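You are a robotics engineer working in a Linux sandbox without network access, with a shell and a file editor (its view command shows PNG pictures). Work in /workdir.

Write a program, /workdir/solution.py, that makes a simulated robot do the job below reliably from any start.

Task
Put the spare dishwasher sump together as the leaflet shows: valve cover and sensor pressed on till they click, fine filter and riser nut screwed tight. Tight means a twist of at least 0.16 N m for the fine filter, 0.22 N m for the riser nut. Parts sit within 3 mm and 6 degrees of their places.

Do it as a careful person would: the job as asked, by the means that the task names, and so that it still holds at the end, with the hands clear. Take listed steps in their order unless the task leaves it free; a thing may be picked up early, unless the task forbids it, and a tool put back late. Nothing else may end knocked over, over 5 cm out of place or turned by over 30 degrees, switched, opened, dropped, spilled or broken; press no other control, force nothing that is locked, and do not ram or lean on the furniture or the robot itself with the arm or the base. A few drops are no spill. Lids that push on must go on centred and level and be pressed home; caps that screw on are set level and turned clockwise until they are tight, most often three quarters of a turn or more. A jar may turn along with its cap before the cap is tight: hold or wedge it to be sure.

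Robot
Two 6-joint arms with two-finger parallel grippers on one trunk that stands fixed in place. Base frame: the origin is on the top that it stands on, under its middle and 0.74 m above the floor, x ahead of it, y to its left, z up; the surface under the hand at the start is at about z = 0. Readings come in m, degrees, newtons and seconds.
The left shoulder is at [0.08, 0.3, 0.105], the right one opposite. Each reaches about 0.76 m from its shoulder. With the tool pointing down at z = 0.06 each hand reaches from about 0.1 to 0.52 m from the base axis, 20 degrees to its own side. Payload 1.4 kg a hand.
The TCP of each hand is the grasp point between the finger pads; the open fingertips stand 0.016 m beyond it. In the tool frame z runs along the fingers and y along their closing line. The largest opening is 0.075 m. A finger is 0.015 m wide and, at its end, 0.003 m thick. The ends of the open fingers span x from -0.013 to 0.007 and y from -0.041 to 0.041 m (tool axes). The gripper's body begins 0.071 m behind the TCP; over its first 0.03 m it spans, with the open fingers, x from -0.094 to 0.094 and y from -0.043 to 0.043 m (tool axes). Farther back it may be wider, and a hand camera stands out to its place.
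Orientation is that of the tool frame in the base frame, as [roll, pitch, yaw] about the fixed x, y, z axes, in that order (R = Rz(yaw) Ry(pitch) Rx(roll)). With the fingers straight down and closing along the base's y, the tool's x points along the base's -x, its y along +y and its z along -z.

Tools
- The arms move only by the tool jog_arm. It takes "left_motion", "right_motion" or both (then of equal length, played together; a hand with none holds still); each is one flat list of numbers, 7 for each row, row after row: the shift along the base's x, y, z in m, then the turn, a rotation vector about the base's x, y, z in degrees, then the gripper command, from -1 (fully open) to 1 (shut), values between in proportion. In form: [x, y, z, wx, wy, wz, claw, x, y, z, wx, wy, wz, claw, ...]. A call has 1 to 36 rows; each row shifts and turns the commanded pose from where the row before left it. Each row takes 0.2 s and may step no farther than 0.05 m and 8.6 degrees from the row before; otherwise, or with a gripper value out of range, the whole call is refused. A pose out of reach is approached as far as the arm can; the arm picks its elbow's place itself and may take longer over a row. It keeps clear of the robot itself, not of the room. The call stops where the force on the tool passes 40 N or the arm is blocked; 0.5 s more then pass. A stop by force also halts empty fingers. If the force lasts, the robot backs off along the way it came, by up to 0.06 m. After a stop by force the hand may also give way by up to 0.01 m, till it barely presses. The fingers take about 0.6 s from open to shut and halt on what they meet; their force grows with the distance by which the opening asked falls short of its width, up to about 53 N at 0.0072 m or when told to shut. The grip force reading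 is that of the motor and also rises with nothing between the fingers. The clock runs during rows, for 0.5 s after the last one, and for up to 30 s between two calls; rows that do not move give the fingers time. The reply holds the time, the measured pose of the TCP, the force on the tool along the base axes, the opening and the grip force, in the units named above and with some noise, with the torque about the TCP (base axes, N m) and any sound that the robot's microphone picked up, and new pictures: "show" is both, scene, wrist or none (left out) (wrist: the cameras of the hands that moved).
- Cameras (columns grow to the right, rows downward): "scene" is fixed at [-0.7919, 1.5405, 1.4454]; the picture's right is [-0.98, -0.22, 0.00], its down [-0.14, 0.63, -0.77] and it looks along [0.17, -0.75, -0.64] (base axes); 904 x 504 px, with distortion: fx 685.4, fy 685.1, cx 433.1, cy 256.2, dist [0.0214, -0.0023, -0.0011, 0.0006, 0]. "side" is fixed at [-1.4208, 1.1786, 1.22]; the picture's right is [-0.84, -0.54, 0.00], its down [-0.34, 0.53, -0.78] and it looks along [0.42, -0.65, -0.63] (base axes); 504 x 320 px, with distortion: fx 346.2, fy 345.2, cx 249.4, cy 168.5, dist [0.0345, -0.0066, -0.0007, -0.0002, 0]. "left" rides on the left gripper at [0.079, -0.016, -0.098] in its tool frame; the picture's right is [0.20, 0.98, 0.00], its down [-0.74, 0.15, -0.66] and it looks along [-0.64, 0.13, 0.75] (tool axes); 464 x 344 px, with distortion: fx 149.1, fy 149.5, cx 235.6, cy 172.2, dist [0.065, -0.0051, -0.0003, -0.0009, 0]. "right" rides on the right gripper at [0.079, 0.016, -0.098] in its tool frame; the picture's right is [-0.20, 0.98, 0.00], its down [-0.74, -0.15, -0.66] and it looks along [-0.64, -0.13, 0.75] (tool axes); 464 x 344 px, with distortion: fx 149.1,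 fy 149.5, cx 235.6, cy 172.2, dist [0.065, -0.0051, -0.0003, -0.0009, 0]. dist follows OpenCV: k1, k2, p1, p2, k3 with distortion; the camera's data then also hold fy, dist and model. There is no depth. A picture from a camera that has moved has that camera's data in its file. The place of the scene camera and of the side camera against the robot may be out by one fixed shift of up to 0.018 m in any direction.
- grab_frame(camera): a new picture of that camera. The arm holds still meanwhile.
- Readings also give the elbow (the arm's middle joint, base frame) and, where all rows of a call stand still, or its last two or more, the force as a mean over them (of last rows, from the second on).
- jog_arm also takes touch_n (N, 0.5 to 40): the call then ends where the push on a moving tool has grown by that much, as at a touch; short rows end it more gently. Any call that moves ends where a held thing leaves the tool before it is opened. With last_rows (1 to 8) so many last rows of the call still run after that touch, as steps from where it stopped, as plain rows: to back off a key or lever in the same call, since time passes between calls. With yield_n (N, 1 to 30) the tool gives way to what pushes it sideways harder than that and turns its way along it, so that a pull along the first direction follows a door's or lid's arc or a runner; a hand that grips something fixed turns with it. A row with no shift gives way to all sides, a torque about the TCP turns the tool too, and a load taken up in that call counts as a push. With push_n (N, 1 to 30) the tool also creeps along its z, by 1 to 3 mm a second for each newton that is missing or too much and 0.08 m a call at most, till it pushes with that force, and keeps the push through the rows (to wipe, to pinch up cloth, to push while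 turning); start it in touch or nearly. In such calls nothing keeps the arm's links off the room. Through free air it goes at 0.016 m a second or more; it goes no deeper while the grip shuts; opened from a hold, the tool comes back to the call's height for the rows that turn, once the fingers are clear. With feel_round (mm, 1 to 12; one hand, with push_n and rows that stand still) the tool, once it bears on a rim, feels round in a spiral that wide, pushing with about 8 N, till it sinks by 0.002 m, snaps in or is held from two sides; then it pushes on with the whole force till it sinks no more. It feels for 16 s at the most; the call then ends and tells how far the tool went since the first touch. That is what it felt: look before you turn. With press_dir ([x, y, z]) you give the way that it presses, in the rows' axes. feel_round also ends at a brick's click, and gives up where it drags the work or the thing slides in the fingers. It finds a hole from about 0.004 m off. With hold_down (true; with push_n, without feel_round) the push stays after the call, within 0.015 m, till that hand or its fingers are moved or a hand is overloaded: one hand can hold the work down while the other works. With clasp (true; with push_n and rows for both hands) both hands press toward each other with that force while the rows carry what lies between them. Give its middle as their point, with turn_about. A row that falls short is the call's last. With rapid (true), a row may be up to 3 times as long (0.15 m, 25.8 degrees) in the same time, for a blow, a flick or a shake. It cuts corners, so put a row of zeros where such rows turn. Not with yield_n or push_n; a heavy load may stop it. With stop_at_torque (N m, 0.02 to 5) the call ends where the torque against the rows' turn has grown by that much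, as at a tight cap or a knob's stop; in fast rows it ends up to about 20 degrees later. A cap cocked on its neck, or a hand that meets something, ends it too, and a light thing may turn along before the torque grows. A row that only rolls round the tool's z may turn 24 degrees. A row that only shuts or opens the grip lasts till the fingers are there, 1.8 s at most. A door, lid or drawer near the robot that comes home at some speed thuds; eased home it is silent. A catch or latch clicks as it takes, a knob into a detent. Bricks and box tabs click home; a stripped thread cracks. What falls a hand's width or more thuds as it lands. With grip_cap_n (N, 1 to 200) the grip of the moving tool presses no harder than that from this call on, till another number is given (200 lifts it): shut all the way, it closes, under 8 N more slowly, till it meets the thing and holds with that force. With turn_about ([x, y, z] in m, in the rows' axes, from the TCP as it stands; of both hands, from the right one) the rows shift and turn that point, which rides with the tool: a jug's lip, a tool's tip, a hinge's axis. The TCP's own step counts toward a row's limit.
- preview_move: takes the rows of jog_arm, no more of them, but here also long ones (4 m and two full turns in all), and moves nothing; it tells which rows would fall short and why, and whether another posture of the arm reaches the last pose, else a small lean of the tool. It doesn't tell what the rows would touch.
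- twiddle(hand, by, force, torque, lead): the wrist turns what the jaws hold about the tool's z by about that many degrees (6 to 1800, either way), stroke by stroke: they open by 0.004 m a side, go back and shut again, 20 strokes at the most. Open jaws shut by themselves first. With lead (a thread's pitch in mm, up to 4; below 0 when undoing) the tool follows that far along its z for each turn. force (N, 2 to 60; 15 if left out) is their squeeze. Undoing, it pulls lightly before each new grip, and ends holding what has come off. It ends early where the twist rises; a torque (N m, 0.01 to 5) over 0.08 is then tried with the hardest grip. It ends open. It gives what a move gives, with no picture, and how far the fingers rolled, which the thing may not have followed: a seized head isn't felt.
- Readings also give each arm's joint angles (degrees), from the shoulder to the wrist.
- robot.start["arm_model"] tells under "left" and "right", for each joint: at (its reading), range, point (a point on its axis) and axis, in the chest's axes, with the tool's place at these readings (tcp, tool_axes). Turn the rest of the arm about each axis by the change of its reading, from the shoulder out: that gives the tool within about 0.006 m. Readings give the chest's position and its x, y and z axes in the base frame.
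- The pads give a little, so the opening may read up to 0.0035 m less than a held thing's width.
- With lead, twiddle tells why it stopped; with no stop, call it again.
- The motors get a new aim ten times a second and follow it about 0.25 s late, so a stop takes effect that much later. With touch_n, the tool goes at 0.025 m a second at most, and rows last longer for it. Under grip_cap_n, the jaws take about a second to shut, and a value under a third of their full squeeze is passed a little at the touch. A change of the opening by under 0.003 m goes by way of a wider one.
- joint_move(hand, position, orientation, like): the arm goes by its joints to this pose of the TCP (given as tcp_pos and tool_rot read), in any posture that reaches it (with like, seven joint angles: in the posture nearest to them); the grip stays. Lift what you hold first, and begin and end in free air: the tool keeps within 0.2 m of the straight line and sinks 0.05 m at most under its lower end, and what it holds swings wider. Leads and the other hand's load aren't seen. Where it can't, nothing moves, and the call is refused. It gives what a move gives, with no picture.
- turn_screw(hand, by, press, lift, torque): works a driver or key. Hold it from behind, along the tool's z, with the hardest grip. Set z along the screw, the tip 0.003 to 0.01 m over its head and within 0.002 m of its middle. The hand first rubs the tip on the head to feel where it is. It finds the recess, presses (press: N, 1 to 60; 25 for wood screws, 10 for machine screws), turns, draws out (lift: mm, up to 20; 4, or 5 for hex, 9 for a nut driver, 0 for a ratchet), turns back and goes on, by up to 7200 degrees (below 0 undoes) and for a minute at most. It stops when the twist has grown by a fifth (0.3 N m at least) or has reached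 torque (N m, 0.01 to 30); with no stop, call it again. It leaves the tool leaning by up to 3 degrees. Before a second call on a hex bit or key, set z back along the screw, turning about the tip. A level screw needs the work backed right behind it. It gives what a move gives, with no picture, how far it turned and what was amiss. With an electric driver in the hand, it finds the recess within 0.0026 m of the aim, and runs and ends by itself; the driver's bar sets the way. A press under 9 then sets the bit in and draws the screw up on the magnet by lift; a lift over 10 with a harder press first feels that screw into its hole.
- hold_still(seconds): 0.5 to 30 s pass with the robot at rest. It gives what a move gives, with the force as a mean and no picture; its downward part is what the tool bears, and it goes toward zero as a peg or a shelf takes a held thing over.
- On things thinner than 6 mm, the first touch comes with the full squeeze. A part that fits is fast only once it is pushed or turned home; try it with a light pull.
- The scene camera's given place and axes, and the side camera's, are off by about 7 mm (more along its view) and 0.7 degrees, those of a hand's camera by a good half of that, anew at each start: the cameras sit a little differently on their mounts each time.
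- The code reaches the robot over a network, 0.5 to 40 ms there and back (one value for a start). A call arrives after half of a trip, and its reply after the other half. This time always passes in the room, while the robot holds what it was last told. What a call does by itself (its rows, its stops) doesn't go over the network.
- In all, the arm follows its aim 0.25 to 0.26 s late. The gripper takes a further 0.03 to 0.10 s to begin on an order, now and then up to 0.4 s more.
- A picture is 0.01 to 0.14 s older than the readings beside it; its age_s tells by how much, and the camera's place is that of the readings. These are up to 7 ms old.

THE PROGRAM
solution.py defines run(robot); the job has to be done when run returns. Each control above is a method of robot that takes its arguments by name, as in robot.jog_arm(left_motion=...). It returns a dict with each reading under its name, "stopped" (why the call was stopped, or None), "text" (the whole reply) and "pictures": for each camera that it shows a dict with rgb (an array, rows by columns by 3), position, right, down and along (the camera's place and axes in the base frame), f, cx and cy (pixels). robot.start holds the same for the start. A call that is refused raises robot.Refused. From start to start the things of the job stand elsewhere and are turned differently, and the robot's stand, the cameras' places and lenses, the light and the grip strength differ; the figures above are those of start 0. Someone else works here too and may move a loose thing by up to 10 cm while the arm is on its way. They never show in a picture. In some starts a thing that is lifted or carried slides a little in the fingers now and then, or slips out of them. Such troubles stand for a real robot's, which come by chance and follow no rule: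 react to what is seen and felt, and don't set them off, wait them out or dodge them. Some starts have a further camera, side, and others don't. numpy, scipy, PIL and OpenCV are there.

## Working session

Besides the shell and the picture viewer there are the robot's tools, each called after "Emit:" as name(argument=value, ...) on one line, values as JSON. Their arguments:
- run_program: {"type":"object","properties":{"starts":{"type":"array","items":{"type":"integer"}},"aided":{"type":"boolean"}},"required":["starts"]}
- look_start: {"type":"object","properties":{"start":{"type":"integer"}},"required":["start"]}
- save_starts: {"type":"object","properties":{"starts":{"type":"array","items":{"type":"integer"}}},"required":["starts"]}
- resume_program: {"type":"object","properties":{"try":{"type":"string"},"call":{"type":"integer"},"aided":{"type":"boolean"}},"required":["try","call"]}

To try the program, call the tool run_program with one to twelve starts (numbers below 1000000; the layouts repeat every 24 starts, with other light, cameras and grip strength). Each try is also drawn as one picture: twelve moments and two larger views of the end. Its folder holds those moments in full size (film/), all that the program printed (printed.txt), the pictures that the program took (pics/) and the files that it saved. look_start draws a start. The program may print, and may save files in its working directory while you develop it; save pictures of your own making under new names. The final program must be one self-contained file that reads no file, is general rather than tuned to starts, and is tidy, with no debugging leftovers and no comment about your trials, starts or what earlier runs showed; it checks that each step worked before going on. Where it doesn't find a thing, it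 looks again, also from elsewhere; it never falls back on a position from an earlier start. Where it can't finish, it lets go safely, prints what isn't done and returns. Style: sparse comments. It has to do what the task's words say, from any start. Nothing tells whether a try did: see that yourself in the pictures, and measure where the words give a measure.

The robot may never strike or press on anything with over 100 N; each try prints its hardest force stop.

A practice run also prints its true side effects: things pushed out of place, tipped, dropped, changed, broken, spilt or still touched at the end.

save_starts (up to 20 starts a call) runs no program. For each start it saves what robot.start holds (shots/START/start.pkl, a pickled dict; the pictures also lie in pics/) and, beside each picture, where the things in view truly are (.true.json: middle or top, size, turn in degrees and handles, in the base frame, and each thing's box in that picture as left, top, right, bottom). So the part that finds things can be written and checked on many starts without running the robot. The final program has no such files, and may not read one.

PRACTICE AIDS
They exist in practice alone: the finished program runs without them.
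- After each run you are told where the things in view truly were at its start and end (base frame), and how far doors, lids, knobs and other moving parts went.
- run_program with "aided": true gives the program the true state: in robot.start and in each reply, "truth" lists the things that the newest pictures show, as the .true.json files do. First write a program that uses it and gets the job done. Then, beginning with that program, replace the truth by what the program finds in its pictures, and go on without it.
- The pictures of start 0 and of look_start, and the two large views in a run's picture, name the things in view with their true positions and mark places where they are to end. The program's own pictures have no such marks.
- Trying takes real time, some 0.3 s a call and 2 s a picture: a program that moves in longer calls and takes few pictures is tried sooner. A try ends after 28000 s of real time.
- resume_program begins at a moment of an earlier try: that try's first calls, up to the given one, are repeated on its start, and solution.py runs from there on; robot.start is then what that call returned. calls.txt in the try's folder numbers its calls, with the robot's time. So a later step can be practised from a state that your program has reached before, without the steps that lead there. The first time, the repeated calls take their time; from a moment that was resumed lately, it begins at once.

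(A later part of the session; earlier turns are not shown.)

```bash
cd /workdir && cat src/50_scene.py src/36_find.py; cat off.py | head -120
```

```text
# Poses of the left hand (place, yaw, pitch, roll) that show the bench and bend every joint; the right one mirrors them.
SURVEY = [((0.3, 0.21, 0.135), -20, 0, 0), ((0.31, 0.2, 0.135), 70, 0, 0), ((0.22, 0.19, 0.15), 55, 0, 0),
          ((0.21, 0.225, 0.13), -10, 0, -28), ((0.25, 0.17, 0.17), -35, 28, 0), ((0.2, 0.2, 0.125), -35, 0, 28),
          ((0.18, 0.15, 0.105), -55, 0, 0), ((0.22, 0.19, 0.15), -135, 0, 0), ((0.3, 0.2, 0.135), -110, -25, 0)]
TABLE = Solid((-2000, 2000), (-2000, 2000), (-100, 0))
ON_TABLE = [0.004, 0.004, 0.0007, 0.003, 0.003, 0.03]


class Scene(Rig):
    """What stands where on the bench, as the hand cameras have seen it."""

    def __init__(self, robot):
        super().__init__(robot)
        self.parts = parts()
        self.seal, self.plate = self.parts[0], self.parts[4]
        self.sump, self.walls, self.cloths, self.trays = None, [], [], {}
        self.views = [View(arm, self.arms, robot.start) for arm in self.arms]

    def things(self, *but):
        solids = [] if self.sump is None else SUMP.at(self.sump)
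        for shape, pose in [*self.trays.items()] + [(p.shape, p.pose) for p in self.parts if p not in but]:
            solids += [] if pose is None else shape.at(pose)
        return solids

    def obstacles(self, *but):
        return self.furniture + self.walls + self.cloths + self.things(*but) + [TABLE]

    def screens(self, point, *but):
        return nearby(self.things(*but) + self.cloths, point, 0.15)

    def tour(self, stops):
        """Takes a picture from each of these postures that can be reached."""
        views = []
        for arm in self.arms[::-1]:
            postures = [q for owner, q in stops if owner is arm]
            while postures:
                q = postures.pop(int(np.argmin([np.abs(q - arm.q).max() for q in postures])))
                with suppress(NoWay):
                    self.claim(arm, q)
                    views += self.snap(arm)
        return views

    def sweep(self):
        x, y = self.sump[:2, 3]
        places = (-0.16, -0.36), (0.06, -0.33), (-0.15, -0.15), (0.08, -0.15), (0, 0), (-0.1, 0.25), (0.06, 0.25)
        return self.tour([stop for dx, dy in places for stop in self.viewpoints(np.array([x + dx, y + dy, 0.01]))])

    def survey(self):
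        for (x, y, z), yaw, pitch, roll in SURVEY:
            goals = {a: hand_pose((x, a.sign * y, z), *rad([a.sign * yaw, pitch, a.sign * roll])) for a in self.arms}
            paths = {arm: np.linspace(arm.q, arm.reach(goal)[0], 20) for arm, goal in goals.items()}
            count = max(int(arm.pace(path, 0.2)[-1]) + 1 for arm, path in paths.items())
            if self.jog({arm: arm.rows(path, 0.2, count) for arm, path in paths.items()}):
                raise Trouble("an arm met something while looking round")
            self.views += self.snap(*self.arms)
        calibrate(self.arms, self.views, True)
        self.sump = fit(SUMP, search(SUMP, self.views), self.views[4:], ON_TABLE).pose
        self.walls = [walls(self.views, self.things())]
        self.views += self.sweep()
        calibrate(self.arms, self.views, False)
        self.chart(self.views)
        if any(part.pose is None for part in self.parts):
            self.take_stock(self.sweep())

    def chart(self, views):
        """Places everything that these views show."""
        self.sump = fit(SUMP, self.sump, closest(views, self.sump[:3, 3] + 0.05 * UP, count=10), ON_TABLE).pose
        self.trays = {shape: tray(views, paint) for paint, shape in TRAYS}
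        self.walls, self.cloths = [walls(views, self.things())], [cloth(views, paint) for paint in CLOTHS.values()]
        self.take_stock(views)

    def take_stock(self, views):
        """Looks in these views for the loose parts that are missing, or no longer where they were."""
        for part in sorted(self.parts, key=lambda part: -part.shape.radius):
            if not part.done and (part.pose is None or self.gone(part, views)):
                self.spot(part, views)
                if part.pose is not None and self.gone(part, views):
                    part.pose = None

    def gone(self, part, views):
        """Whether the last of these views that shows the part's place well shows nothing of it there."""
        screens, skin = self.screens(part.middle, part), carry(part.pose, part.shape.skin)
        clear = [view for view in views
                 if norm(view.eye - part.middle) < 0.35 and view.shows(skin, screens).mean() > 0.7]
        return bool(clear) and part is not self.plate and painted(part, part.pose, clear[-1:], screens) < 0.1

    def find_sump(self):
        """Looks where the sump is now; what is fitted goes with it."""
        places = {part: inv(self.sump) @ part.pose for part in self.parts if part.done}

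        def match(pose):
            pose = flat(pose[:3, 3] * [1, 1, 0], heading(self.sump) + wrap(heading(pose) - heading(self.sump), np.pi))
            screens = [solid for part, place in places.items() for solid in part.shape.at(pose @ place)]
            return fit(SUMP, pose, closest(views, pose[:3, 3] + 0.05 * UP, count=10), ON_TABLE, screens=screens)

        views = self.tour(self.viewpoints(self.sump[:3, 3] + 0.05 * UP, heights=[0.14]))
        seen = match(self.sump)
        if seen.share < 0.5:
            views += self.sweep()
            guesses = self.sump, search(SUMP, views), search(self.plate.shape, views, self.plate.home[2, 3])
            seen = max(map(match, guesses), key=lambda seen: seen.share)
        note('find_sump', round(seen.share, 2), 1000 * offset(self.sump, seen.pose))
        if seen.share < 0.35:
            raise Trouble("the sump is nowhere to be seen")
        self.sump = seen.pose
        for part, place in places.items():
            part.pose = self.sump @ place

    def close_ups(self, part, point):
        near = min(0.125, 0.04 + 1.3 * max(part.shape.height, 2 * part.shape.radius))
        return self.tour(self.viewpoints(point, 3, {near, 0.125}, self.screens(point)))

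    def find(self, part, point):
        """Looks for the part round this point, then all over the bench, then closely at the likeliest spot."""
        part.pose, place = None, carry(self.sump @ part.home, UP * part.shape.height / 2)
        views = self.close_ups(part, point)
        if part is not self.plate and norm((point - place)[:2]) < 0.05:
            with suppress(Trouble):
                self.perch(part, closest(views, place, count=1), 0.58)
        self.take_stock(views)
        if any(other.pose is None for other in self.parts):
            self.take_stock(views + self.sweep())
        if part.pose is None and part.glimpse is not None:
            self.take_stock(self.close_ups(part, part.glimpse))
        note('find', part.name, None if part.pose is None else (1000 * part.middle, part.tilt))
        if part.pose is None:
            raise Trouble(f"the {part.name} is nowhere to be seen")

    def sump_in(self, views, screens=()):
        """Where the sump is as the hand that took these views sees it."""
        placed = [solid for part in self.parts if part.pose is not None for solid in part.shape.at(part.pose)]
        seen = fit(SUMP, self.sump, views, ON_TABLE, (4, 2, 1.5), [*screens, *placed])
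        note('sump', round(seen.share, 2), 1000 * offset(self.sump, seen.pose))
        if seen.share < 0.4:
            raise Trouble("the sump is not where it was")
        return seen.pose

    def perch(self, part, views, least=0.45):
        """Sets how high and how level the part sits at its place."""
        sump = self.sump_in(views)
        home, screens = sump @ part.home, self.screens(sump[:3, 3], part)
        fits = [fit(part.shape, frame(UP * z) @ home, views, [0.0007, 0.0007, 0.002] + [0.015 + 4 * z] * 3,
                    (4, 2, 1.5), screens) for z in np.arange(0, part.entry - part.home[2, 3], 0.003)[:11]]
        seen = max(fits, key=lambda seen: seen.share - 10 * seen.pose[2, 3])
        note('place', part.name, round(seen.share, 2), 1000 * offset(home, seen.pose), tru(self, part.name),
             part is self.plate or round(painted(part, seen.pose, views, screens), 2))
        if seen.share < least or part.paint is not PLAIN and painted(part, seen.pose, views, screens) < 0.3:
            raise Trouble("it is not at its place")
        part.pose = self.sump @ inv(sump) @ seen.pose

    def floor(self, P):
        """The height of what a thing at these points would rest on."""
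        heights = [0 * P[..., 0]]
        for shape, pose in [*self.trays.items(), (SUMP, self.sump), (self.plate.shape, self.plate.pose)]:
            if pose is not None:
                base = shape.solids[0].at(pose)
                heights.append(base.top * (base.gap(P * [1, 1, 0] + UP * base.pose[2, 3]) < 0.0005))
        return np.max(heights, 0)

    def rested(self, part, pose):
        """The pose put flat on the table or tray, if it is nearly so."""
        lowest = carry(pose, part.shape.skin)[:, 2].min()
        floor, tilt = self.floor(pose[:3, 3]), np.arccos(np.clip(pose[2, 2], -1, 1))
        if abs(wrap(tilt, np.pi)) < 0.15 and part is not self.plate:
            pose = nudged(pose, np.r_[0, 0, 0, cross(pose[:3, 2], UP) * np.sign(pose[2, 2])])
            lowest = carry(pose, part.shape.skin)[:, 2].min()
        return frame(UP * (floor - lowest)) @ pose if lowest < floor + 0.0035 and part is not self.plate else pose

    def spot_plate(self, views):
        """The plate's pose on a tray, on the sump or leaning between the two, if it shows."""
        shape = self.plate.shape
        for pose in (search(shape, views, height) for height in (0.016, 0.072, 0.04)):
            screens = self.screens(pose[:3, 3])
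            near = closest(views, pose[:3, 3] + 0.02 * UP, screens, 8)
            fits = [fit(shape, pose, near, [0.005, 0.005, 0.006, 0.06, 0.06, 0.04], (6, 4, 2, 1.5), screens)]
            for lean in ((20, 0, 0), (-20, 0, 0), (0, 20, 0), (0, -20, 0)) if fits[0].share < 0.6 else ():
                fits.append(fit(shape, pose @ frame(R=rot(rad(lean))), near, [0.01, 0.01, 0.01, 0.2, 0.2, 0.06],
                                (10, 7, 5, 3, 2, 1.5), screens))
            found = max(fits, key=lambda found: found.merit)
            if found.share > 0.55:
                return found.pose

    def spot(self, part, views):
        """Sets the part's pose from these views, or to None."""
        colourless = part.paint[0] == PLAIN[0]
        part.pose, part.glimpse, best = None, None, -1.0
        if part is self.plate:
            part.pose = self.spot_plate(views)
            return
        grid, known = lattice(*BENCH, 0.003), self.walls + [drum(60, (0, 900)), Solid((-900, 0), (-900, 900), (0, 900))]
        grid[..., 2] = self.floor(grid)
        known += [heap for paint, heap in zip(CLOTHS, self.cloths) if paint is part.paint]
        if colourless:
            known += self.things() + [Solid((-62, 62), (-92, 92), (0, 200)).at(self.sump)]
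            known += [Solid((-200, 50), (-115, 115), (0, 200)).at(frame(arm.foot)) for arm in self.arms]
            known += [] if self.plate.pose is None else [Solid((-57, 57), (-87, 87), (-30, 90)).at(self.plate.pose)]
        leaning = (25, 55) + (125, 155) * (180 in part.rests)
        for lift, leeway, tilts, doubt in ((0, 0.001, part.rests, 0), (0.01, 0.005, part.rests, 0.04),
                                           (0.006, 0.006, leaning, 0.08), (0.025, 0.006, part.rests, 0.1)):
            for point in blobs(part, views, grid + UP * lift, known)[:2 if tilts is leaning else 4]:
                screens = self.screens(point, part)
                near = closest(views, point + UP * part.shape.height, screens)
                found = stance(part, point, near, screens, leeway, tilts)
                free = gap(known, carry(found.pose, UP * part.shape.height / 2)) > 0.004
                note('spot', part.name, lift, 1000 * point, round(found.share, 2), round(painted(part, found.pose, near, screens), 2), found.pose[2, 2])
                margin = found.share - doubt - (0.55 if colourless else 0.45)
                if margin > best and free and painted(part, found.pose, near, screens) > 0.35:
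                    part.pose, part.glimpse, best = self.rested(part, found.pose) if margin > 0 else None, point, margin
                if best > 0.07:
                    return
def closest(views, point, screens=(), count=6):
    showing = [view for view in views if norm(view.eye - point) < 0.5 and view.shows(point[None], screens)[0]]
    return sorted(showing, key=lambda view: norm(view.eye - point))[:count]


def coverage(views, grid, paint):
    """How much of what the views show at these points has this paint."""
    painted = total = np.zeros(grid.shape[:-1])
    for view in views:
        uv = view.project(grid)
        weight = view.free(uv) / np.maximum(view.pixel_size(grid), 0.002) ** 2
        painted, total = painted + weight * sample(view.paint(*paint), uv), total + weight
    return (painted / (total + 2e4)).astype(np.float32)


def morphed(marked, *steps):
    """The mask after growing (above 0) or shrinking by each of these numbers of cells."""
    marked = marked.astype(np.uint8)
    for cells in steps:
        disc = cv2.getStructuringElement(cv2.MORPH_ELLIPSE, (2 * abs(cells) + 1,) * 2)
        marked = (cv2.dilate if cells > 0 else cv2.erode)(marked, disc)
    return marked > 0


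def outlines(marked):
    return cv2.findContours(marked.T.astype(np.uint8), cv2.RETR_EXTERNAL, cv2.CHAIN_APPROX_NONE)[0]


def walls(views, known):
    """The walls and the leaflet: the broad colourless things behind the work."""
    grid = lattice(*BENCH, 0.004)
    plain = (coverage(views, grid, ((0, 360), (0.2, 9))) < 0.5) & (gap(known, grid + 0.02 * UP) > 0.03)
    behind = np.cumprod(morphed(plain, 2, -14, 12)[::-1], 0)[::-1] * (grid[..., 0] > 0.12)
    return Heap(morphed(morphed(behind, 5) & plain, 2), 0.004, 1.0)


def cloth(views, paint):
    dyed = morphed(coverage(views, lattice(*BENCH, 0.003, 0.03), paint) > 0.35, -1, 5, -4)
    broad = [line[..., ::-1].copy() for line in outlines(dyed) if cv2.contourArea(line) > 300]
    marked = cv2.drawContours(np.zeros(dyed.shape, np.uint8), broad, -1, 1, cv2.FILLED)
    return Heap(morphed(marked, 9, -8), 0.003, 0.065)


def tray(views, paint):
    """The pose of the tray that has this paint, if it shows."""
    grid = lattice(*BENCH, 0.002, 0.012)
    for line in outlines(morphed(coverage(views, grid, paint) > 0.45, -1, 3, -2)):
        middle, size, turn = cv2.minAreaRect(line)
        if 85 < min(size) and max(size) < 130:
            return flat((*0.002 * np.array(middle) + BENCH[0], 0), wrap(rad(turn), np.pi / 2))


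def blobs(part, views, grid, known):
    """The spots of the grid, clear of the known things, where the part's paint makes the best blots of its size."""
    radius, ring = part.shape.radius, part.paint in (RED, PLAIN)
    apart = norm(lattice((-20, -20), (21, 21), 1), axis=-1) * (grid[1, 0, 0] - grid[0, 0, 0])
    inside = (apart < 0.9 * radius) & (apart >= 0.65 * radius * ring)
    around = (apart > radius + 0.004) & (apart < radius + 0.014) | (apart < 0.45 * radius * (part.paint is RED))
    painted = coverage(views, grid + UP * part.shape.height * (0.9 if ring else 0.6), part.paint)
    score = cv2.filter2D(painted, -1, inside / inside.sum() - around / around.sum(), borderType=cv2.BORDER_REPLICATE)
    peaks = (score == cv2.dilate(score, np.ones((11, 11), np.uint8))) & (score > 0.15)
    points = grid[peaks][np.argsort(-score[peaks])]
    return points[gap(known, points + 0.01 * UP) > 0.004]


def painted(part, pose, views, screens):
    """The share of the part's side that shows its paint."""
    turn = np.linspace(0, 2 * np.pi, 12, endpoint=False)
    P = np.vstack([np.c_[0.8 * r * np.cos(turn), 0.8 * r * np.sin(turn), 0 * turn + (low + high) / 2]
                   for r, low, high in part.shape.steps / 1000])
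    P = carry(pose, P)
    shares = [sample(view.paint(*part.paint), view.project(P)[None])[0, view.shows(P, screens)] for view in views]
    return np.concatenate(shares + [[0]]).mean()


def stance(part, spot, views, screens, leeway, tilts):
    """How the part stands, lies or leans at about this spot; in doubt, upright."""
    shape, fits, sway = part.shape, [], 0.03 if tilts is part.rests else 0.25
    body = shape if part.folds > 2 else Turned(shape.steps, shape.colour)
    step, reaches = (20, (8, 5, 3, 1.5)) if shape.height > 0.03 else (40, (6, 3, 2, 1.5))
    for tilt in tilts:
        spread = [0.006, 0.006, leeway, sway, sway, 0.3 * (0 < tilt < 180)]
        fits += [fit(body, part.laid(spot, yaw, tipped(tilt)), views, spread, reaches, screens)
                 for yaw in rad(range(0, 360 if tilt % 180 else 1, step))]
    # a part on its head shows so plain an outline that a middling match means nothing
    fits = [found for found in fits if found.pose[2, 2] > -0.9 or found.share > 0.65]
    pose = max(fits, key=lambda found: found.merit * (1.3 if found.pose[2, 2] > 0.8 and found.merit > 0 else 1)).pose
    if part.folds == 2:
        fits = [fit(shape, pose @ flat((0, 0, 0), spin), views, [0.0005] * 3 + [0.01] * 3, (1.5,), screens)
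                for spin in rad(range(0, 180, 6))]
        pose = max(fits, key=lambda found: found.merit).pose
    return fit(shape, pose, views, [0.003, 0.003, leeway, 0.05, 0.05, 0.03], (2, 1.5), screens)
import build; build.lib()
from lib import *
import lib as _lib; _lib.note=_lib.tru=_lib.slid=lambda *a: None
import pickle,sys,time,glob,json,os
np.set_printoptions(precision=4,suppress=True,linewidth=170)
def loadlog(run,upto=999):
    L=pickle.load(open(f'runs/{run}/log.pkl','rb')); arms=[Linkage(L[0],h) for h in ('left','right')]; V=[]
    for i,r in enumerate(L[:upto+1]):
        for a in arms:
            if a.side in r.get('pictures',{}): V.append(View(a,arms,r)); V[-1].i=i
    return L,arms,V
def report(arms,V):
    for a in arms:
        t=a.errors; print(a.side[0],'dq',deg(t[:6]).round(1),'base',(1000*t[6:9]).round(1),deg(t[9:12]).round(2),'sag',deg(t[12:15]).round(2),'mount',(1000*t[15:18]).round(1),deg(t[18:]).round(2))
    d=np.array([v.slop for v in V]); print('  slop',(1000*d[:,:3].std(0)).round(2),deg(d[:,3:].std(0)).round(3))
def crop(v,P,half,px=480,gamma=0.75,img=None):
    P=np.array(P,float); d=P-v.eye; L=norm(d); z=d/L; x=np.cross(z,UP)
    if norm(x)<0.15: x=-v.pose[:3,0]; x=x-z*(x@z)
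    x/=norm(x); y=np.cross(z,x); s=(np.arange(px)-px/2+0.5)/px*2*half
    uv=v.project(P+s[None,:,None]*x+s[:,None,None]*y)
    im=sample(v.colours if img is None else img,uv,cv2.INTER_CUBIC,cv2.BORDER_CONSTANT).clip(0,255)
    eye=v.eye.copy()
    f=lambda Q: (lambda w:(np.stack([w@x,w@y],-1)/(w@z)[...,None]*L/(2*half)*px+px/2-0.5))(np.asarray(Q)-eye)
    return np.ascontiguousarray((255*(im[...,::-1]/255.)**gamma).astype(np.uint8)),f
def dots(im,uv,col=(0,0,255),r=1.2):
    for q in np.reshape(uv,(-1,2)):
        if np.abs(q).max()<5000: cv2.circle(im,tuple((q*16).astype(int)),int(r*16),col,-1,cv2.LINE_AA,4)
def label(im,t): cv2.putText(im,str(t),(2,13),0,0.45,(0,0,255),1); return im
def tile(ims,cols,out='v/a.png'):
    ims=list(ims)
    while len(ims)%cols: ims.append(np.zeros_like(ims[0]))
    cv2.imwrite(out,np.vstack([np.hstack(ims[i:i+cols]) for i in range(0,len(ims),cols)]))
def truth(L,upto=None):
    D={}
    for r in L[:upto]:
        for t in r.get('truth',[]): D[t['name']]=t
    return D
def cal(run):
    f=f'runs/{run}/cal.pkl'; L,arms,V=loadlog(run)
    if not os.path.exists(f):
        calibrate(arms,V[:20],True)
        for v in V: v.update()
        calibrate(arms,V[:40],False); pickle.dump(([a.errors for a in arms],[v.slop for v in V]),open(f,'wb'))
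    E,S=pickle.load(open(f,'rb'))
    for a,e in zip(arms,E): a.errors=e
    for v,s in zip(V,S): v.slop=s; v.update()
    return L,arms,V
def scene(run):
    L,arms,V=cal(run)
    class R: start=L[0]
    S=Scene(R)
    for a,b in zip(S.arms,arms): a.errors=b.errors; a.note(L[-1])
    S.views=V; return L,S
def stored(n):
    S=pickle.load(open(f'runs/008_start{n}/scene.pkl','rb')); S.__class__=Handler; P=parts()
    for a,b in zip(P,S.parts): a.pose=b.pose
    S.parts=P; S.plate=P[4]; return S
def film(run,calls,point,half=0.04,px=260,cols=6,state=None):
    """crops of the hand pictures of these calls round a point (sump frame mm, or 'tcp')"""
    L=pickle.load(open(f'runs/{run}/log.pkl','rb')); st=state or sorted(glob.glob(f'runs/{run}/state_*.pkl'))[0]; d=pickle.load(open(st,'rb')); arms=[]
    for x in d['arms']: a=Arm.__new__(Arm); a.__dict__.update(x); arms.append(a)
    base=int(open(f'runs/{run}/base.txt').read()) if os.path.exists(f'runs/{run}/base.txt') else 0; ims=[]; V=[]
    for i,r in enumerate(L):
        if i+base in calls:
            for a in arms:
                if a.side in r.get('pictures',{}):
                    v=View(a,arms,r); v.i=i+base; V.append(v); P=carry(v.hand,[0,0,0.01]) if point=='tcp' else carry(d['sump'],np.array(point)/1000); ims.append(label(crop(v,P,half,px)[0],i+base))
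    if ims: tile(ims,min(cols,len(ims)))
    return L,V,d
def state(run,n):
    d=pickle.load(open(f'runs/{run}/state_{n}.pkl','rb')); arms=[]
    for x in d['arms']: a=Arm.__new__(Arm); a.__dict__.update(x); arms.append(a)
    return d,arms
def views(run,arms,calls):
    L=pickle.load(open(f'runs/{run}/log.pkl','rb')); base=int(open(f'runs/{run}/base.txt').read()); V=[]
    for i in calls:
        for a in arms:
            if a.side in L[i-base].get('pictures',{}): V.append(View(a,arms,L[i-base])); V[-1].i=i; V[-1].truth={t['name']:t for t in L[i-base].get('truth',[])}
    return V
def overlay(v,items,P,half=0.03,px=500):
    im,f=crop(v,P,half,px)
    for (shape,pose,*scr),col in zip(items,[(0,255,0),(255,0,0),(0,255,255),(255,0,255)]*3):
        dots(im,f(visible_edges(shape,pose,v,scr[0] if scr else ())[1][:,:3]),col)
    return label(im,v.i)
def handler(path,cls=None):
    import types
    g=dict(vars(_lib)); exec(open('exp_common.py').read(),g); return g['back'](cls or Handler,None,path)
class Replay:
    """answers with the logged replies"""
    class Refused(Exception): pass
    def __init__(s,run): s.L=pickle.load(open(f'runs/{run}/log.pkl','rb')); s.start=s.L[0]; s.i=0
    def jog_arm(s,**k): s.i+=1; return s.L[s.i]
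def plan_view(S,extra=(),out='v/a.png',z=0.01,lo=(-0.15,-0.75),hi=(0.7,0.75),step=0.0012,views=None):
    grid=lattice(lo,hi,step,z); im=top_view(views or S.views,grid).clip(0,255).astype(np.uint8)[...,::-1].copy()
    for sol,col in ((S.walls,(255,0,255)),(S.cloths,(0,255,255)),(S.things()+S.furniture,(0,255,0))):
        m=np.zeros(grid.shape[:2],bool)
        for h in (0.002,0.013,0.03): m|=gap(sol,grid*[1,1,0]+UP*h)<0
        im[m&~morphed(m,-1)]=col
    for P,r in extra:
        for p,rr in zip(P,r): cv2.circle(im,(int((p[1]-lo[1])/step),int((p[0]-lo[0])/step)),max(1,int(rr/step)),(255,255,0),1)
    im=np.ascontiguousarray(im[::-1,::-1]); cv2.imwrite(out,im); return im
SURVEYS=['008_start24','026_start25','008_start26','024_start27','025_start28','024_start29','008_start30','025_start31','025_start32','025_start33','025_start34','026_start35','026_start36','026_start37','008_start38','026_start39','026_start40','008_start41']+['026_start%d'%n for n in range(42,48)]
def surv(run,cls=None):
    """the scene of a run's survey, calibrated, with sump roughly known; S.truth"""
    f=f'runs/{run}/surv.pkl'
    if not os.path.exists(f):
        L=pickle.load(open(f'runs/{run}/log.pkl','rb')); st=sorted(int(s.split('_')[-1][:-4]) for s in glob.glob(f'runs/{run}/state_*.pkl'))
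        L=L[:st[0]+1] if st and not run.startswith('008') else L
        class R: start=L[0]
        S=Scene(R); S.views=[View(a,S.arms,r) for r in L for a in S.arms if a.side in r.get('pictures',{})]
        c=f'runs/{run}/cal.pkl'
        if not os.path.exists(c):
            calibrate(S.arms,S.views[:20],True); [v.update() for v in S.views]; calibrate(S.arms,S.views,False); pickle.dump(([a.errors for a in S.arms],[v.slop for v in S.views]),open(c,'wb'))
        E,sl=pickle.load(open(c,'rb'))
        for a,e in zip(S.arms,E): a.errors=e
        for v,s in zip(S.views,sl): v.slop=s; v.update()
        sump=fit(SUMP,search(SUMP,S.views[:20]),S.views[4:20],ON_TABLE).pose
        pickle.dump((L,E,sl,sump),open(f,'wb'))
    L,E,sl,sump=pickle.load(open(f,'rb'))
    class R: start=L[0]
```

```bash
cd /workdir && sed -n 120,200p off.py; cat src/40_robot.py; W=170 ./n.sh 040_start202 | sed -n 185,215p; ls runs/040_start202 runs/040_start202/pics | head -50
```

```text
    class R: start=L[0]
    S=(cls or Job)(R); S.views=[]
    for a,e in zip(S.arms,E): a.errors=e; a.note(L[-1])
    for i,r in enumerate(L):
        for a in S.arms:
            if a.side in r.get('pictures',{}): S.views.append(View(a,S.arms,r)); S.views[-1].i=i
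    for v,s in zip(S.views,sl): v.slop=s; v.update()
    S.sump=sump; S.truth=truth(L); S.first={}
    for r in L[::-1]:
        for t in r.get('truth',[]): S.first[t['name']]=t
    return S
def charted(n,cls=None):
    run=SURVEYS[n]; S=surv(run,cls); P,S.sump,T,H=pickle.load(open(f'runs/{run}/chart.pkl','rb'))
    for p,x in zip(S.parts,P): p.pose=x
    S.trays={t:x for (p,t),x in zip(TRAYS,T)}
    def make(x): o=Heap.__new__(Heap); o.__dict__.update(x); return o
    S.walls,S.cloths=[make(H[0])],[make(h) for h in H[1:]]; S.shift=(np.array(S.truth['spare sump unit']['centre'])-carry(S.sump,[0.0155,0,0.041]))*[1,1,0]
    S.where=lambda p: np.array(S.truth[p.name]['centre'])-S.shift
    return S
OPEN = 0.075
CRUISE = 0.135
CLUTTER = Solid((-100, 1000), (-1000, 1000), (0, 68))
# Changes of the joint angles midway along a route: the arm drawn in more and more, then an assortment.
DETOURS = np.vstack([
    np.outer(np.linspace(0, 0.75, 6), [0, -1, 1, 0, 0, 0]),
    np.random.default_rng(0).normal([0, -0.2, 0.1, 0, 0, 0], [0.2, 0.2, 0.2, 0.25, 0.15, 0.7], (30, 6))])


class Arm(Linkage):
    def __init__(self, start, side):
        super().__init__(start, side)
        self.cast = colour_cast(start["pictures"][side])
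        self.opening, self.held, self.load, self.stance = OPEN, None, None, None
        self.note(start)

    def note(self, reply):
        self.q, self.width = self.angles(reply), reply[self.side + "_grip_width"]
        self.force = np.array(reply[self.side + "_contact_force"])

    @property
    def pose(self):
        return self.true(self.q)

    def line(self, goal, q=None):
        """Joint angles along the straight way to this pose."""
        q = self.q if q is None else q
        start = self.true(q)
        way = offset(start, goal)
        path = [q]
        for share in np.linspace(0, 1, 2 + int(max(norm(way[:3]) / 0.012, norm(way[3:]) / 0.15)))[1:]:
            q, found = self.reach(nudged(start, share * way), q)
            if not found:
                break
            path.append(q)

    def climb(self, q, height):
        start = self.true(q)
        return self.line(frame(UP * max(0, height - start[2, 3])) @ start, q)

    def pace(self, path, speed):
        """How many rows it takes up to each point of the path."""
        poses = self.chain(path)[0]
        steps = offset(poses[:-1], poses[1:])
        effort = np.maximum(norm(steps[:, :3], axis=1) / (0.2 * speed), norm(steps[:, 3:], axis=1) / rad(7.5))
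        return np.r_[0, np.cumsum(effort + 1e-6)]

    def rows(self, path, speed, count=None):
        path = np.vstack([self.q, path])
        pace = self.pace(path, speed)
        count = count or int(pace[-1]) + 1
        steps = np.minimum(1, 0.3 + 0.35 * np.minimum(np.arange(count + 2), np.arange(count + 2)[::-1]))
        steps = steps if count > 2 else np.ones(count)
        at = np.r_[0, np.cumsum(steps)] * pace[-1] / steps.sum()
        return self.steps(np.transpose([np.interp(at, pace, joint) for joint in path.T]))

    def steps(self, path):
        """One row from each of these postures to the next."""
        poses = self.chain(path)[0]
        moves = offset(poses[:-1], poses[1:])
        return np.c_[moves[:, :3], deg(moves[:, 3:]), np.full(len(moves), 1 - 2 * self.opening / OPEN)]

    def still(self, count=1):
        return np.tile([0, 0, 0, 0, 0, 0, 1 - 2 * self.opening / OPEN], (count, 1))


class Rig:
    """The two arms: moves that keep clear of what is known to stand about, and pictures."""

    def __init__(self, robot):
        self.robot, self.reply, self.heard = robot, robot.start, ""
        self.aim, self.setbacks = (None, None), []
        self.arms = [Arm(robot.start, side) for side in ("left", "right")]
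        self.furniture = [drum(45, (0, 900))] + [Solid((20, 100), (-105, 105), (0, 8)).at(frame(arm.foot * [0, 1, 0]))
                                                 for arm in self.arms]

    def other(self, arm):
        return self.arms[arm is self.arms[0]]

    def jog(self, motions, **options):
        for first in range(0, max(map(len, motions.values())), 36):
            calls = {arm.side + "_motion": rows[first:first + 36].ravel().tolist() for arm, rows in motions.items()}
            try:
                self.reply = self.robot.jog_arm(**calls, **options)
            except self.robot.Refused as refusal:
                raise NoWay(f"a move was refused: {refusal}") from refusal
            self.heard += self.reply.get("heard") or ""
            for arm in self.arms:
                arm.note(self.reply)
            if self.reply["stopped"] and not options: note('STOP', self.reply["stopped"])
            if "would meet" in self.reply["text"] or "out of reach" in self.reply["text"]:
                raise NoWay("an arm cannot go that way")
            if "left the tool" in self.reply["text"]:
                raise Trouble("it has slipped out of the fingers")
            if self.reply["stopped"]:
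                break
        return self.reply["stopped"]

    def follow(self, arm, path, speed=0.2, **options):
        return self.jog({arm: arm.rows(path, speed)}, **options)

    def glide(self, arm, goal, speed=0.06, **options):
        """Takes the tool straight to the goal, and back again if it veers off."""
        path = arm.line(goal)
        rows = arm.rows(path, speed)
        stop = self.jog({arm: rows}, **options)
        if not stop and norm(offset(arm.pose, arm.true(path[-1]))[:2]) > 0.015:
            self.jog({arm: np.c_[-rows[::-1, :6], rows[:, 6]]})
            raise NoWay(f"the {arm.side} arm does not follow")
        return stop

    def wiggle(self, arm, offsets, **options):
        """Takes the tool through these offsets from where it is, a row each."""
        poses = np.array([arm.pose] + [nudged(arm.pose, x) for x in offsets])
        return self.jog({arm: arm.steps(arm.solve(poses, arm.q)[0])}, **options)

    def settle(self, arm, goal):
        """Edges the tool on until the soft joints have brought it to the goal."""
        for _ in range(4):
            miss = offset(arm.pose, goal)
            if norm(miss[:2]) < 0.0007 and abs(miss[2]) < 0.001 and norm(miss[3:]) < 0.01 or arm.force[2] > 4:
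                break
            self.glide(arm, goal)

    def lower(self, arm, goal):
        """Takes the tool down to the goal or onto what it meets; the joints' friction alone does not end it."""
        for _ in range(4):
            height, touched = arm.pose[2, 3], self.glide(arm, goal, touch_n=7)
            if not touched or height - arm.pose[2, 3] < 0.0008:
                break
        if offset(goal, arm.pose)[2] > 0.015 and not touched:
            raise NoWay(f"the {arm.side} arm does not get down there")
        return offset(goal, arm.pose)[2]

    def rise(self, arm, height):
        return self.glide(arm, backed(arm.pose, height), 0.08)

    def spread(self, arm, opening):
        arm.opening = min(opening, OPEN)
        self.jog({arm: arm.still(2)})

    def squeeze(self, arm, force):
        arm.opening = 0.0
        self.jog({arm: arm.still(2)}, grip_cap_n=force)

    def snap(self, *arms):
        self.jog({arm: arm.still() for arm in arms}, show="wrist")
        return [View(arm, self.arms, self.reply) for arm in arms]

    def obstacles(self):
        return self.furniture

    def gaps(self, arm, q, solids, width=None, load=None):
        """How far each bit of the arm stays from these solids, and from the robot's own bases and links."""
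        middles, radii = arm.body(q, arm.width if width is None else width, load)
        hand = middles[..., 10:, :]
        bases = [drum(68, (0, 150)).at(frame(a.foot)) for a in self.arms]
        own = norm(hand[..., :15, None, :] - middles[..., None, :5, :], axis=-1).min(-1) - radii[10:25] - 0.04
        return np.concatenate([gap(solids + bases, hand) - radii[10:], own,
                               gap(solids + [drum(78, (0, 900))], middles[..., 2:10, :]) - radii[2:10]], -1)

    def room(self, arm, q, solids):
        other = self.other(arm)
        (middles, radii), (balls, sizes) = arm.body(q, arm.width), other.body(other.q, other.width)
        apart = norm(middles[..., :25, None, :] - balls[:25], axis=-1) - radii[:25, None] - sizes[:25] - 0.01
        return np.minimum(self.gaps(arm, q, solids, load=arm.load).min(-1), apart.min((-1, -2)))

    def route(self, arm, goal):
        """Joint angles from here to the goal: straight if that is free, else up, across and down."""
        straight, solids = np.linspace(arm.q, goal, 12), self.obstacles()
        room = self.room(arm, straight, solids)
        if np.abs(goal - arm.q).max() < 0.12 and room.min() > min(0.01, room[0], room[-1]) - 0.001:
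            return straight
        best, enough = (-1, None), np.clip(min(room[0], room[-1]) - 0.002, 0.006, 0.012)
        fading, bulge = np.clip(np.linspace(1.2, -4, 28), 0, 1), np.interp(range(28), [0, 8, 19, 27], [0, 1, 1, 0])
        low, high = (arm.limits + rad([3, -3])).T
        heights = 0, CRUISE - 0.03, CRUISE, CRUISE + 0.03, CRUISE + 0.07
        for bends, height in [*product([DETOURS[:1]], heights), *product([DETOURS], heights[2:])]:
            up, down = arm.climb(arm.q, height), arm.climb(goal, height)
            direct = np.linspace(up[-1], down[-1], 28)
            across = (direct + bulge[:, None] * bends[:, None]).clip(np.minimum(low, direct), np.maximum(high, direct))
            room, over = self.room(arm, across, solids), self.gaps(arm, across, [CLUTTER], load=arm.load).min(-1)
            room = (room + np.maximum(0.004 - room[0, [0, -1]], 0) @ [fading, fading[::-1]]).min(1)
            merit = np.minimum(room, 0.015) + 0.3 * np.minimum(over, 0.012).mean(1) - 0.003 * norm(bends, axis=1)
            i = np.argmax(merit - 2 * (room < 0.002))
            if room[i] >= 0.002 and merit[i] > best[0]:
                best = merit[i], np.vstack([up, across[i], down[::-1]])
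            if min(room[i], over[i].min()) > enough:
                return np.vstack([up, across[i], down[::-1]])
        if best[1] is None:
            raise NoWay(f"the {arm.side} arm finds no free way")
        return best[1]

    def travel(self, arm, goal):
        if self.follow(arm, self.route(arm, goal), 0.2 if arm.load is None else 0.13):
            raise Trouble(f"the {arm.side} arm met something on its way")
        if np.abs(goal - arm.q).max() > 0.2:
            raise NoWay(f"the {arm.side} arm does not get there")

    def park(self, arm):
        spots = np.array([hand_pose(arm.foot + [0.17 * np.cos(a), 0.17 * np.sin(a), 0.2], a, 0.4)
                          for a in arm.sign * rad([30, 15, 0, -15, -30])])
        q, found = arm.reach(spots)
        goal = q[np.argmax(np.minimum(self.room(arm, q, self.obstacles()), 0.03) - ~found)]
        if np.abs(goal - arm.q).max() > 0.05:
            self.travel(arm, goal)

    def claim(self, arm, goal):
        """Takes the arm there, after the other has made way."""
        self.park(self.other(arm))
        self.travel(arm, goal)

    def approach(self, arm, pose, near):
        goal, found = arm.reach(pose, near)
        self.aim = arm, pose
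        if not found:
            raise NoWay(f"the {arm.side} arm does not reach")
        self.claim(arm, goal)

    def viewpoints(self, point, count=2, heights=(0.125,), screens=()):
        """Free postures from which the point shows well, from sides as different as can be."""
        options, places = [], product(rad(range(0, 360, 20)), (0.05, 0.0, -0.06, -0.13), heights)
        goals = np.array([hand_pose((*point[:2] + ahead * np.array([np.cos(yaw), np.sin(yaw)]), height), yaw)
                          for yaw, ahead, height in places])
        for arm in self.arms:
            q, found = arm.reach(goals)
            found &= self.gaps(arm, q, self.obstacles(), OPEN).min(-1) > 0.016
            for angles, camera in zip(q[found], arm.true(q[found]) @ arm.mount):
                sight = point - camera[:3, 3]
                x, y, z = sight @ camera[:3, :3]
                if z > 0 and abs(x) < z and -0.9 * z < y < -0.15 * z:
                    blocked = hidden(screens, point[None], camera[:3, 3], 0.003)[0]
                    options.append([norm(sight) + 0.1 * norm(camera[:2, 2]) + 0.2 * blocked, unit(sight), arm, angles])
        chosen = []
        while options and len(chosen) < count:
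            options.sort(key=lambda option: -option[0])
            _, sight, arm, angles = options.pop()
            chosen.append((arm, angles))
            for option in options:
                option[0] += 0.1 * max(0, 1 - norm(option[1] - sight) / 0.6)
        return chosen
558 peck [ 1.5 0.6 -0.9 1.4 -3.8 -1.6] [-0.8 -2. 2.7]
558 TROUBLE valve cover it does not go in
558 KEEP
561 inhand 0.81 [ -0. -0.3 0.2 -11.4 19.9 -0.7] 0.0285 (array([ 5.4, -1.8, -0.6]), 2)
563 setdown [-0.3 -0. 1.3 3.5 -0.8 -0.8] valve cover {[0.165, 0.019, 0.009], 'tilt': 1}
569 find_sump 0.81 [-0.7 0.2 0.3 -2. -2.1 0.7]
569 KEEP
572 hover valve cover 1 [-0.3 0.1 0.1 0. 0.1 -0. ]
578 down [ 0. 2.2 -4.4 7.3 5.7 2.3]
583 grip 0.0285 33 [-0.3 -0.6 -0.5 -0.8 2.9 0.6]
585 inhand 0.64 [ -0.5 0.4 -0.4 -3.9 -16.2 -0.2] 0.0285 (array([ 4.6, -1.6, -0.1]), 0)
587 inhand 1 [ 0.2 0. -0.5 -1.7 -16.2 -0. ] 0.0285 (array([ 3.6, -3.4, -0.3]), 0)
587 sump 0.92 [ 0.2 0.5 -0.2 0.4 2.5 4.4]
591 peck [-0.8 1.8 0. 2.8 8.4 0.5] [0.3 0.5 2.3]
592 peck [ 0.3 -0.6 0.6 -0. 0.3 -1.1] [ 0.9 -1.1 3.3]
593 peck [ 0.1 0.2 1.1 -0. 0.3 -1.1] [-0.1 0.5 0.7]
594 more [ 0.2 0.1 4.6 1.4 1.2 -1.2] [-0.4 0.6 -0.2]
597 sump 0.96 [-0.5 0.2 -0.5 -0.3 3. 2.5]
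597 place valve cover 0.88 [ 0.5 0.4 1.1 -0.7 2. -0. ] {[0.261, -0.001, 0.053], 'tilt': 0} 0.96
597 KEEP
602 press [ 0.1 -0.8 -1.8 -16.2 -12.1 -4.9] [0.8 0.6 7.6] snap
604 sump 0.95 [-1. -0.4 -0.3 1.2 2.8 0.6]
604 place valve cover 0.89 [ 0.5 0.1 0. -1.9 2.4 -0. ] {[0.261, -0.001, 0.051], 'tilt': 0} 0.95
604 KEEP
606 hover sieve plate 0.7 [ 0.3 -0.2 0.1 0.1 0.4 -0.9]
608 down [-0.5 0. 0.1 -1. -2.9 -0.4]
609 grip 0.0093 56.2 [-0.4 -0. 0.3 -4.5 -2.6 1.4]
611 inhand 0.64 [-0. 0.6 -0. -5.9 3.1 2.1] 0.0093 (array([ 5.8, -2.7, 0.4]), 1)
613 inhand 0.67 [ 0.1 0.1 -0.1 8. -0.3 0.4] 0.0093 (array([ 4.8, -2. , -0.2]), 3)
613 sump 0.92 [-0.6 -0.3 -0.2 0.3 1.2 1.6]
618 peck [-1.1 0.3 2.7 0.2 -0.5 -0.6] [-0.2 0.1 0.1]
runs/040_start202:
base.txt
calls.pkl
calls.txt
film
film.png
log.pkl
notes.txt
pics
printed.txt
solution.py
state_102.pkl
state_121.pkl
state_128.pkl
state_136.pkl
state_146.pkl
state_186.pkl
state_224.pkl
state_234.pkl
state_275.pkl
state_314.pkl
state_322.pkl
state_362.pkl
state_400.pkl
state_438.pkl
state_476.pkl
state_48.pkl
state_495.pkl
state_558.pkl
state_569.pkl
state_597.pkl
state_604.pkl
state_629.pkl
state_657.pkl
state_71.pkl
state_726.pkl
state_757.pkl
state_805.pkl
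state_825.pkl
state_83.pkl
state_846.pkl

runs/040_start202/pics:
000_left.json
000_left.png
000_right.json
000_right.png
000_scene.json
000_scene.png
000_side.json
```

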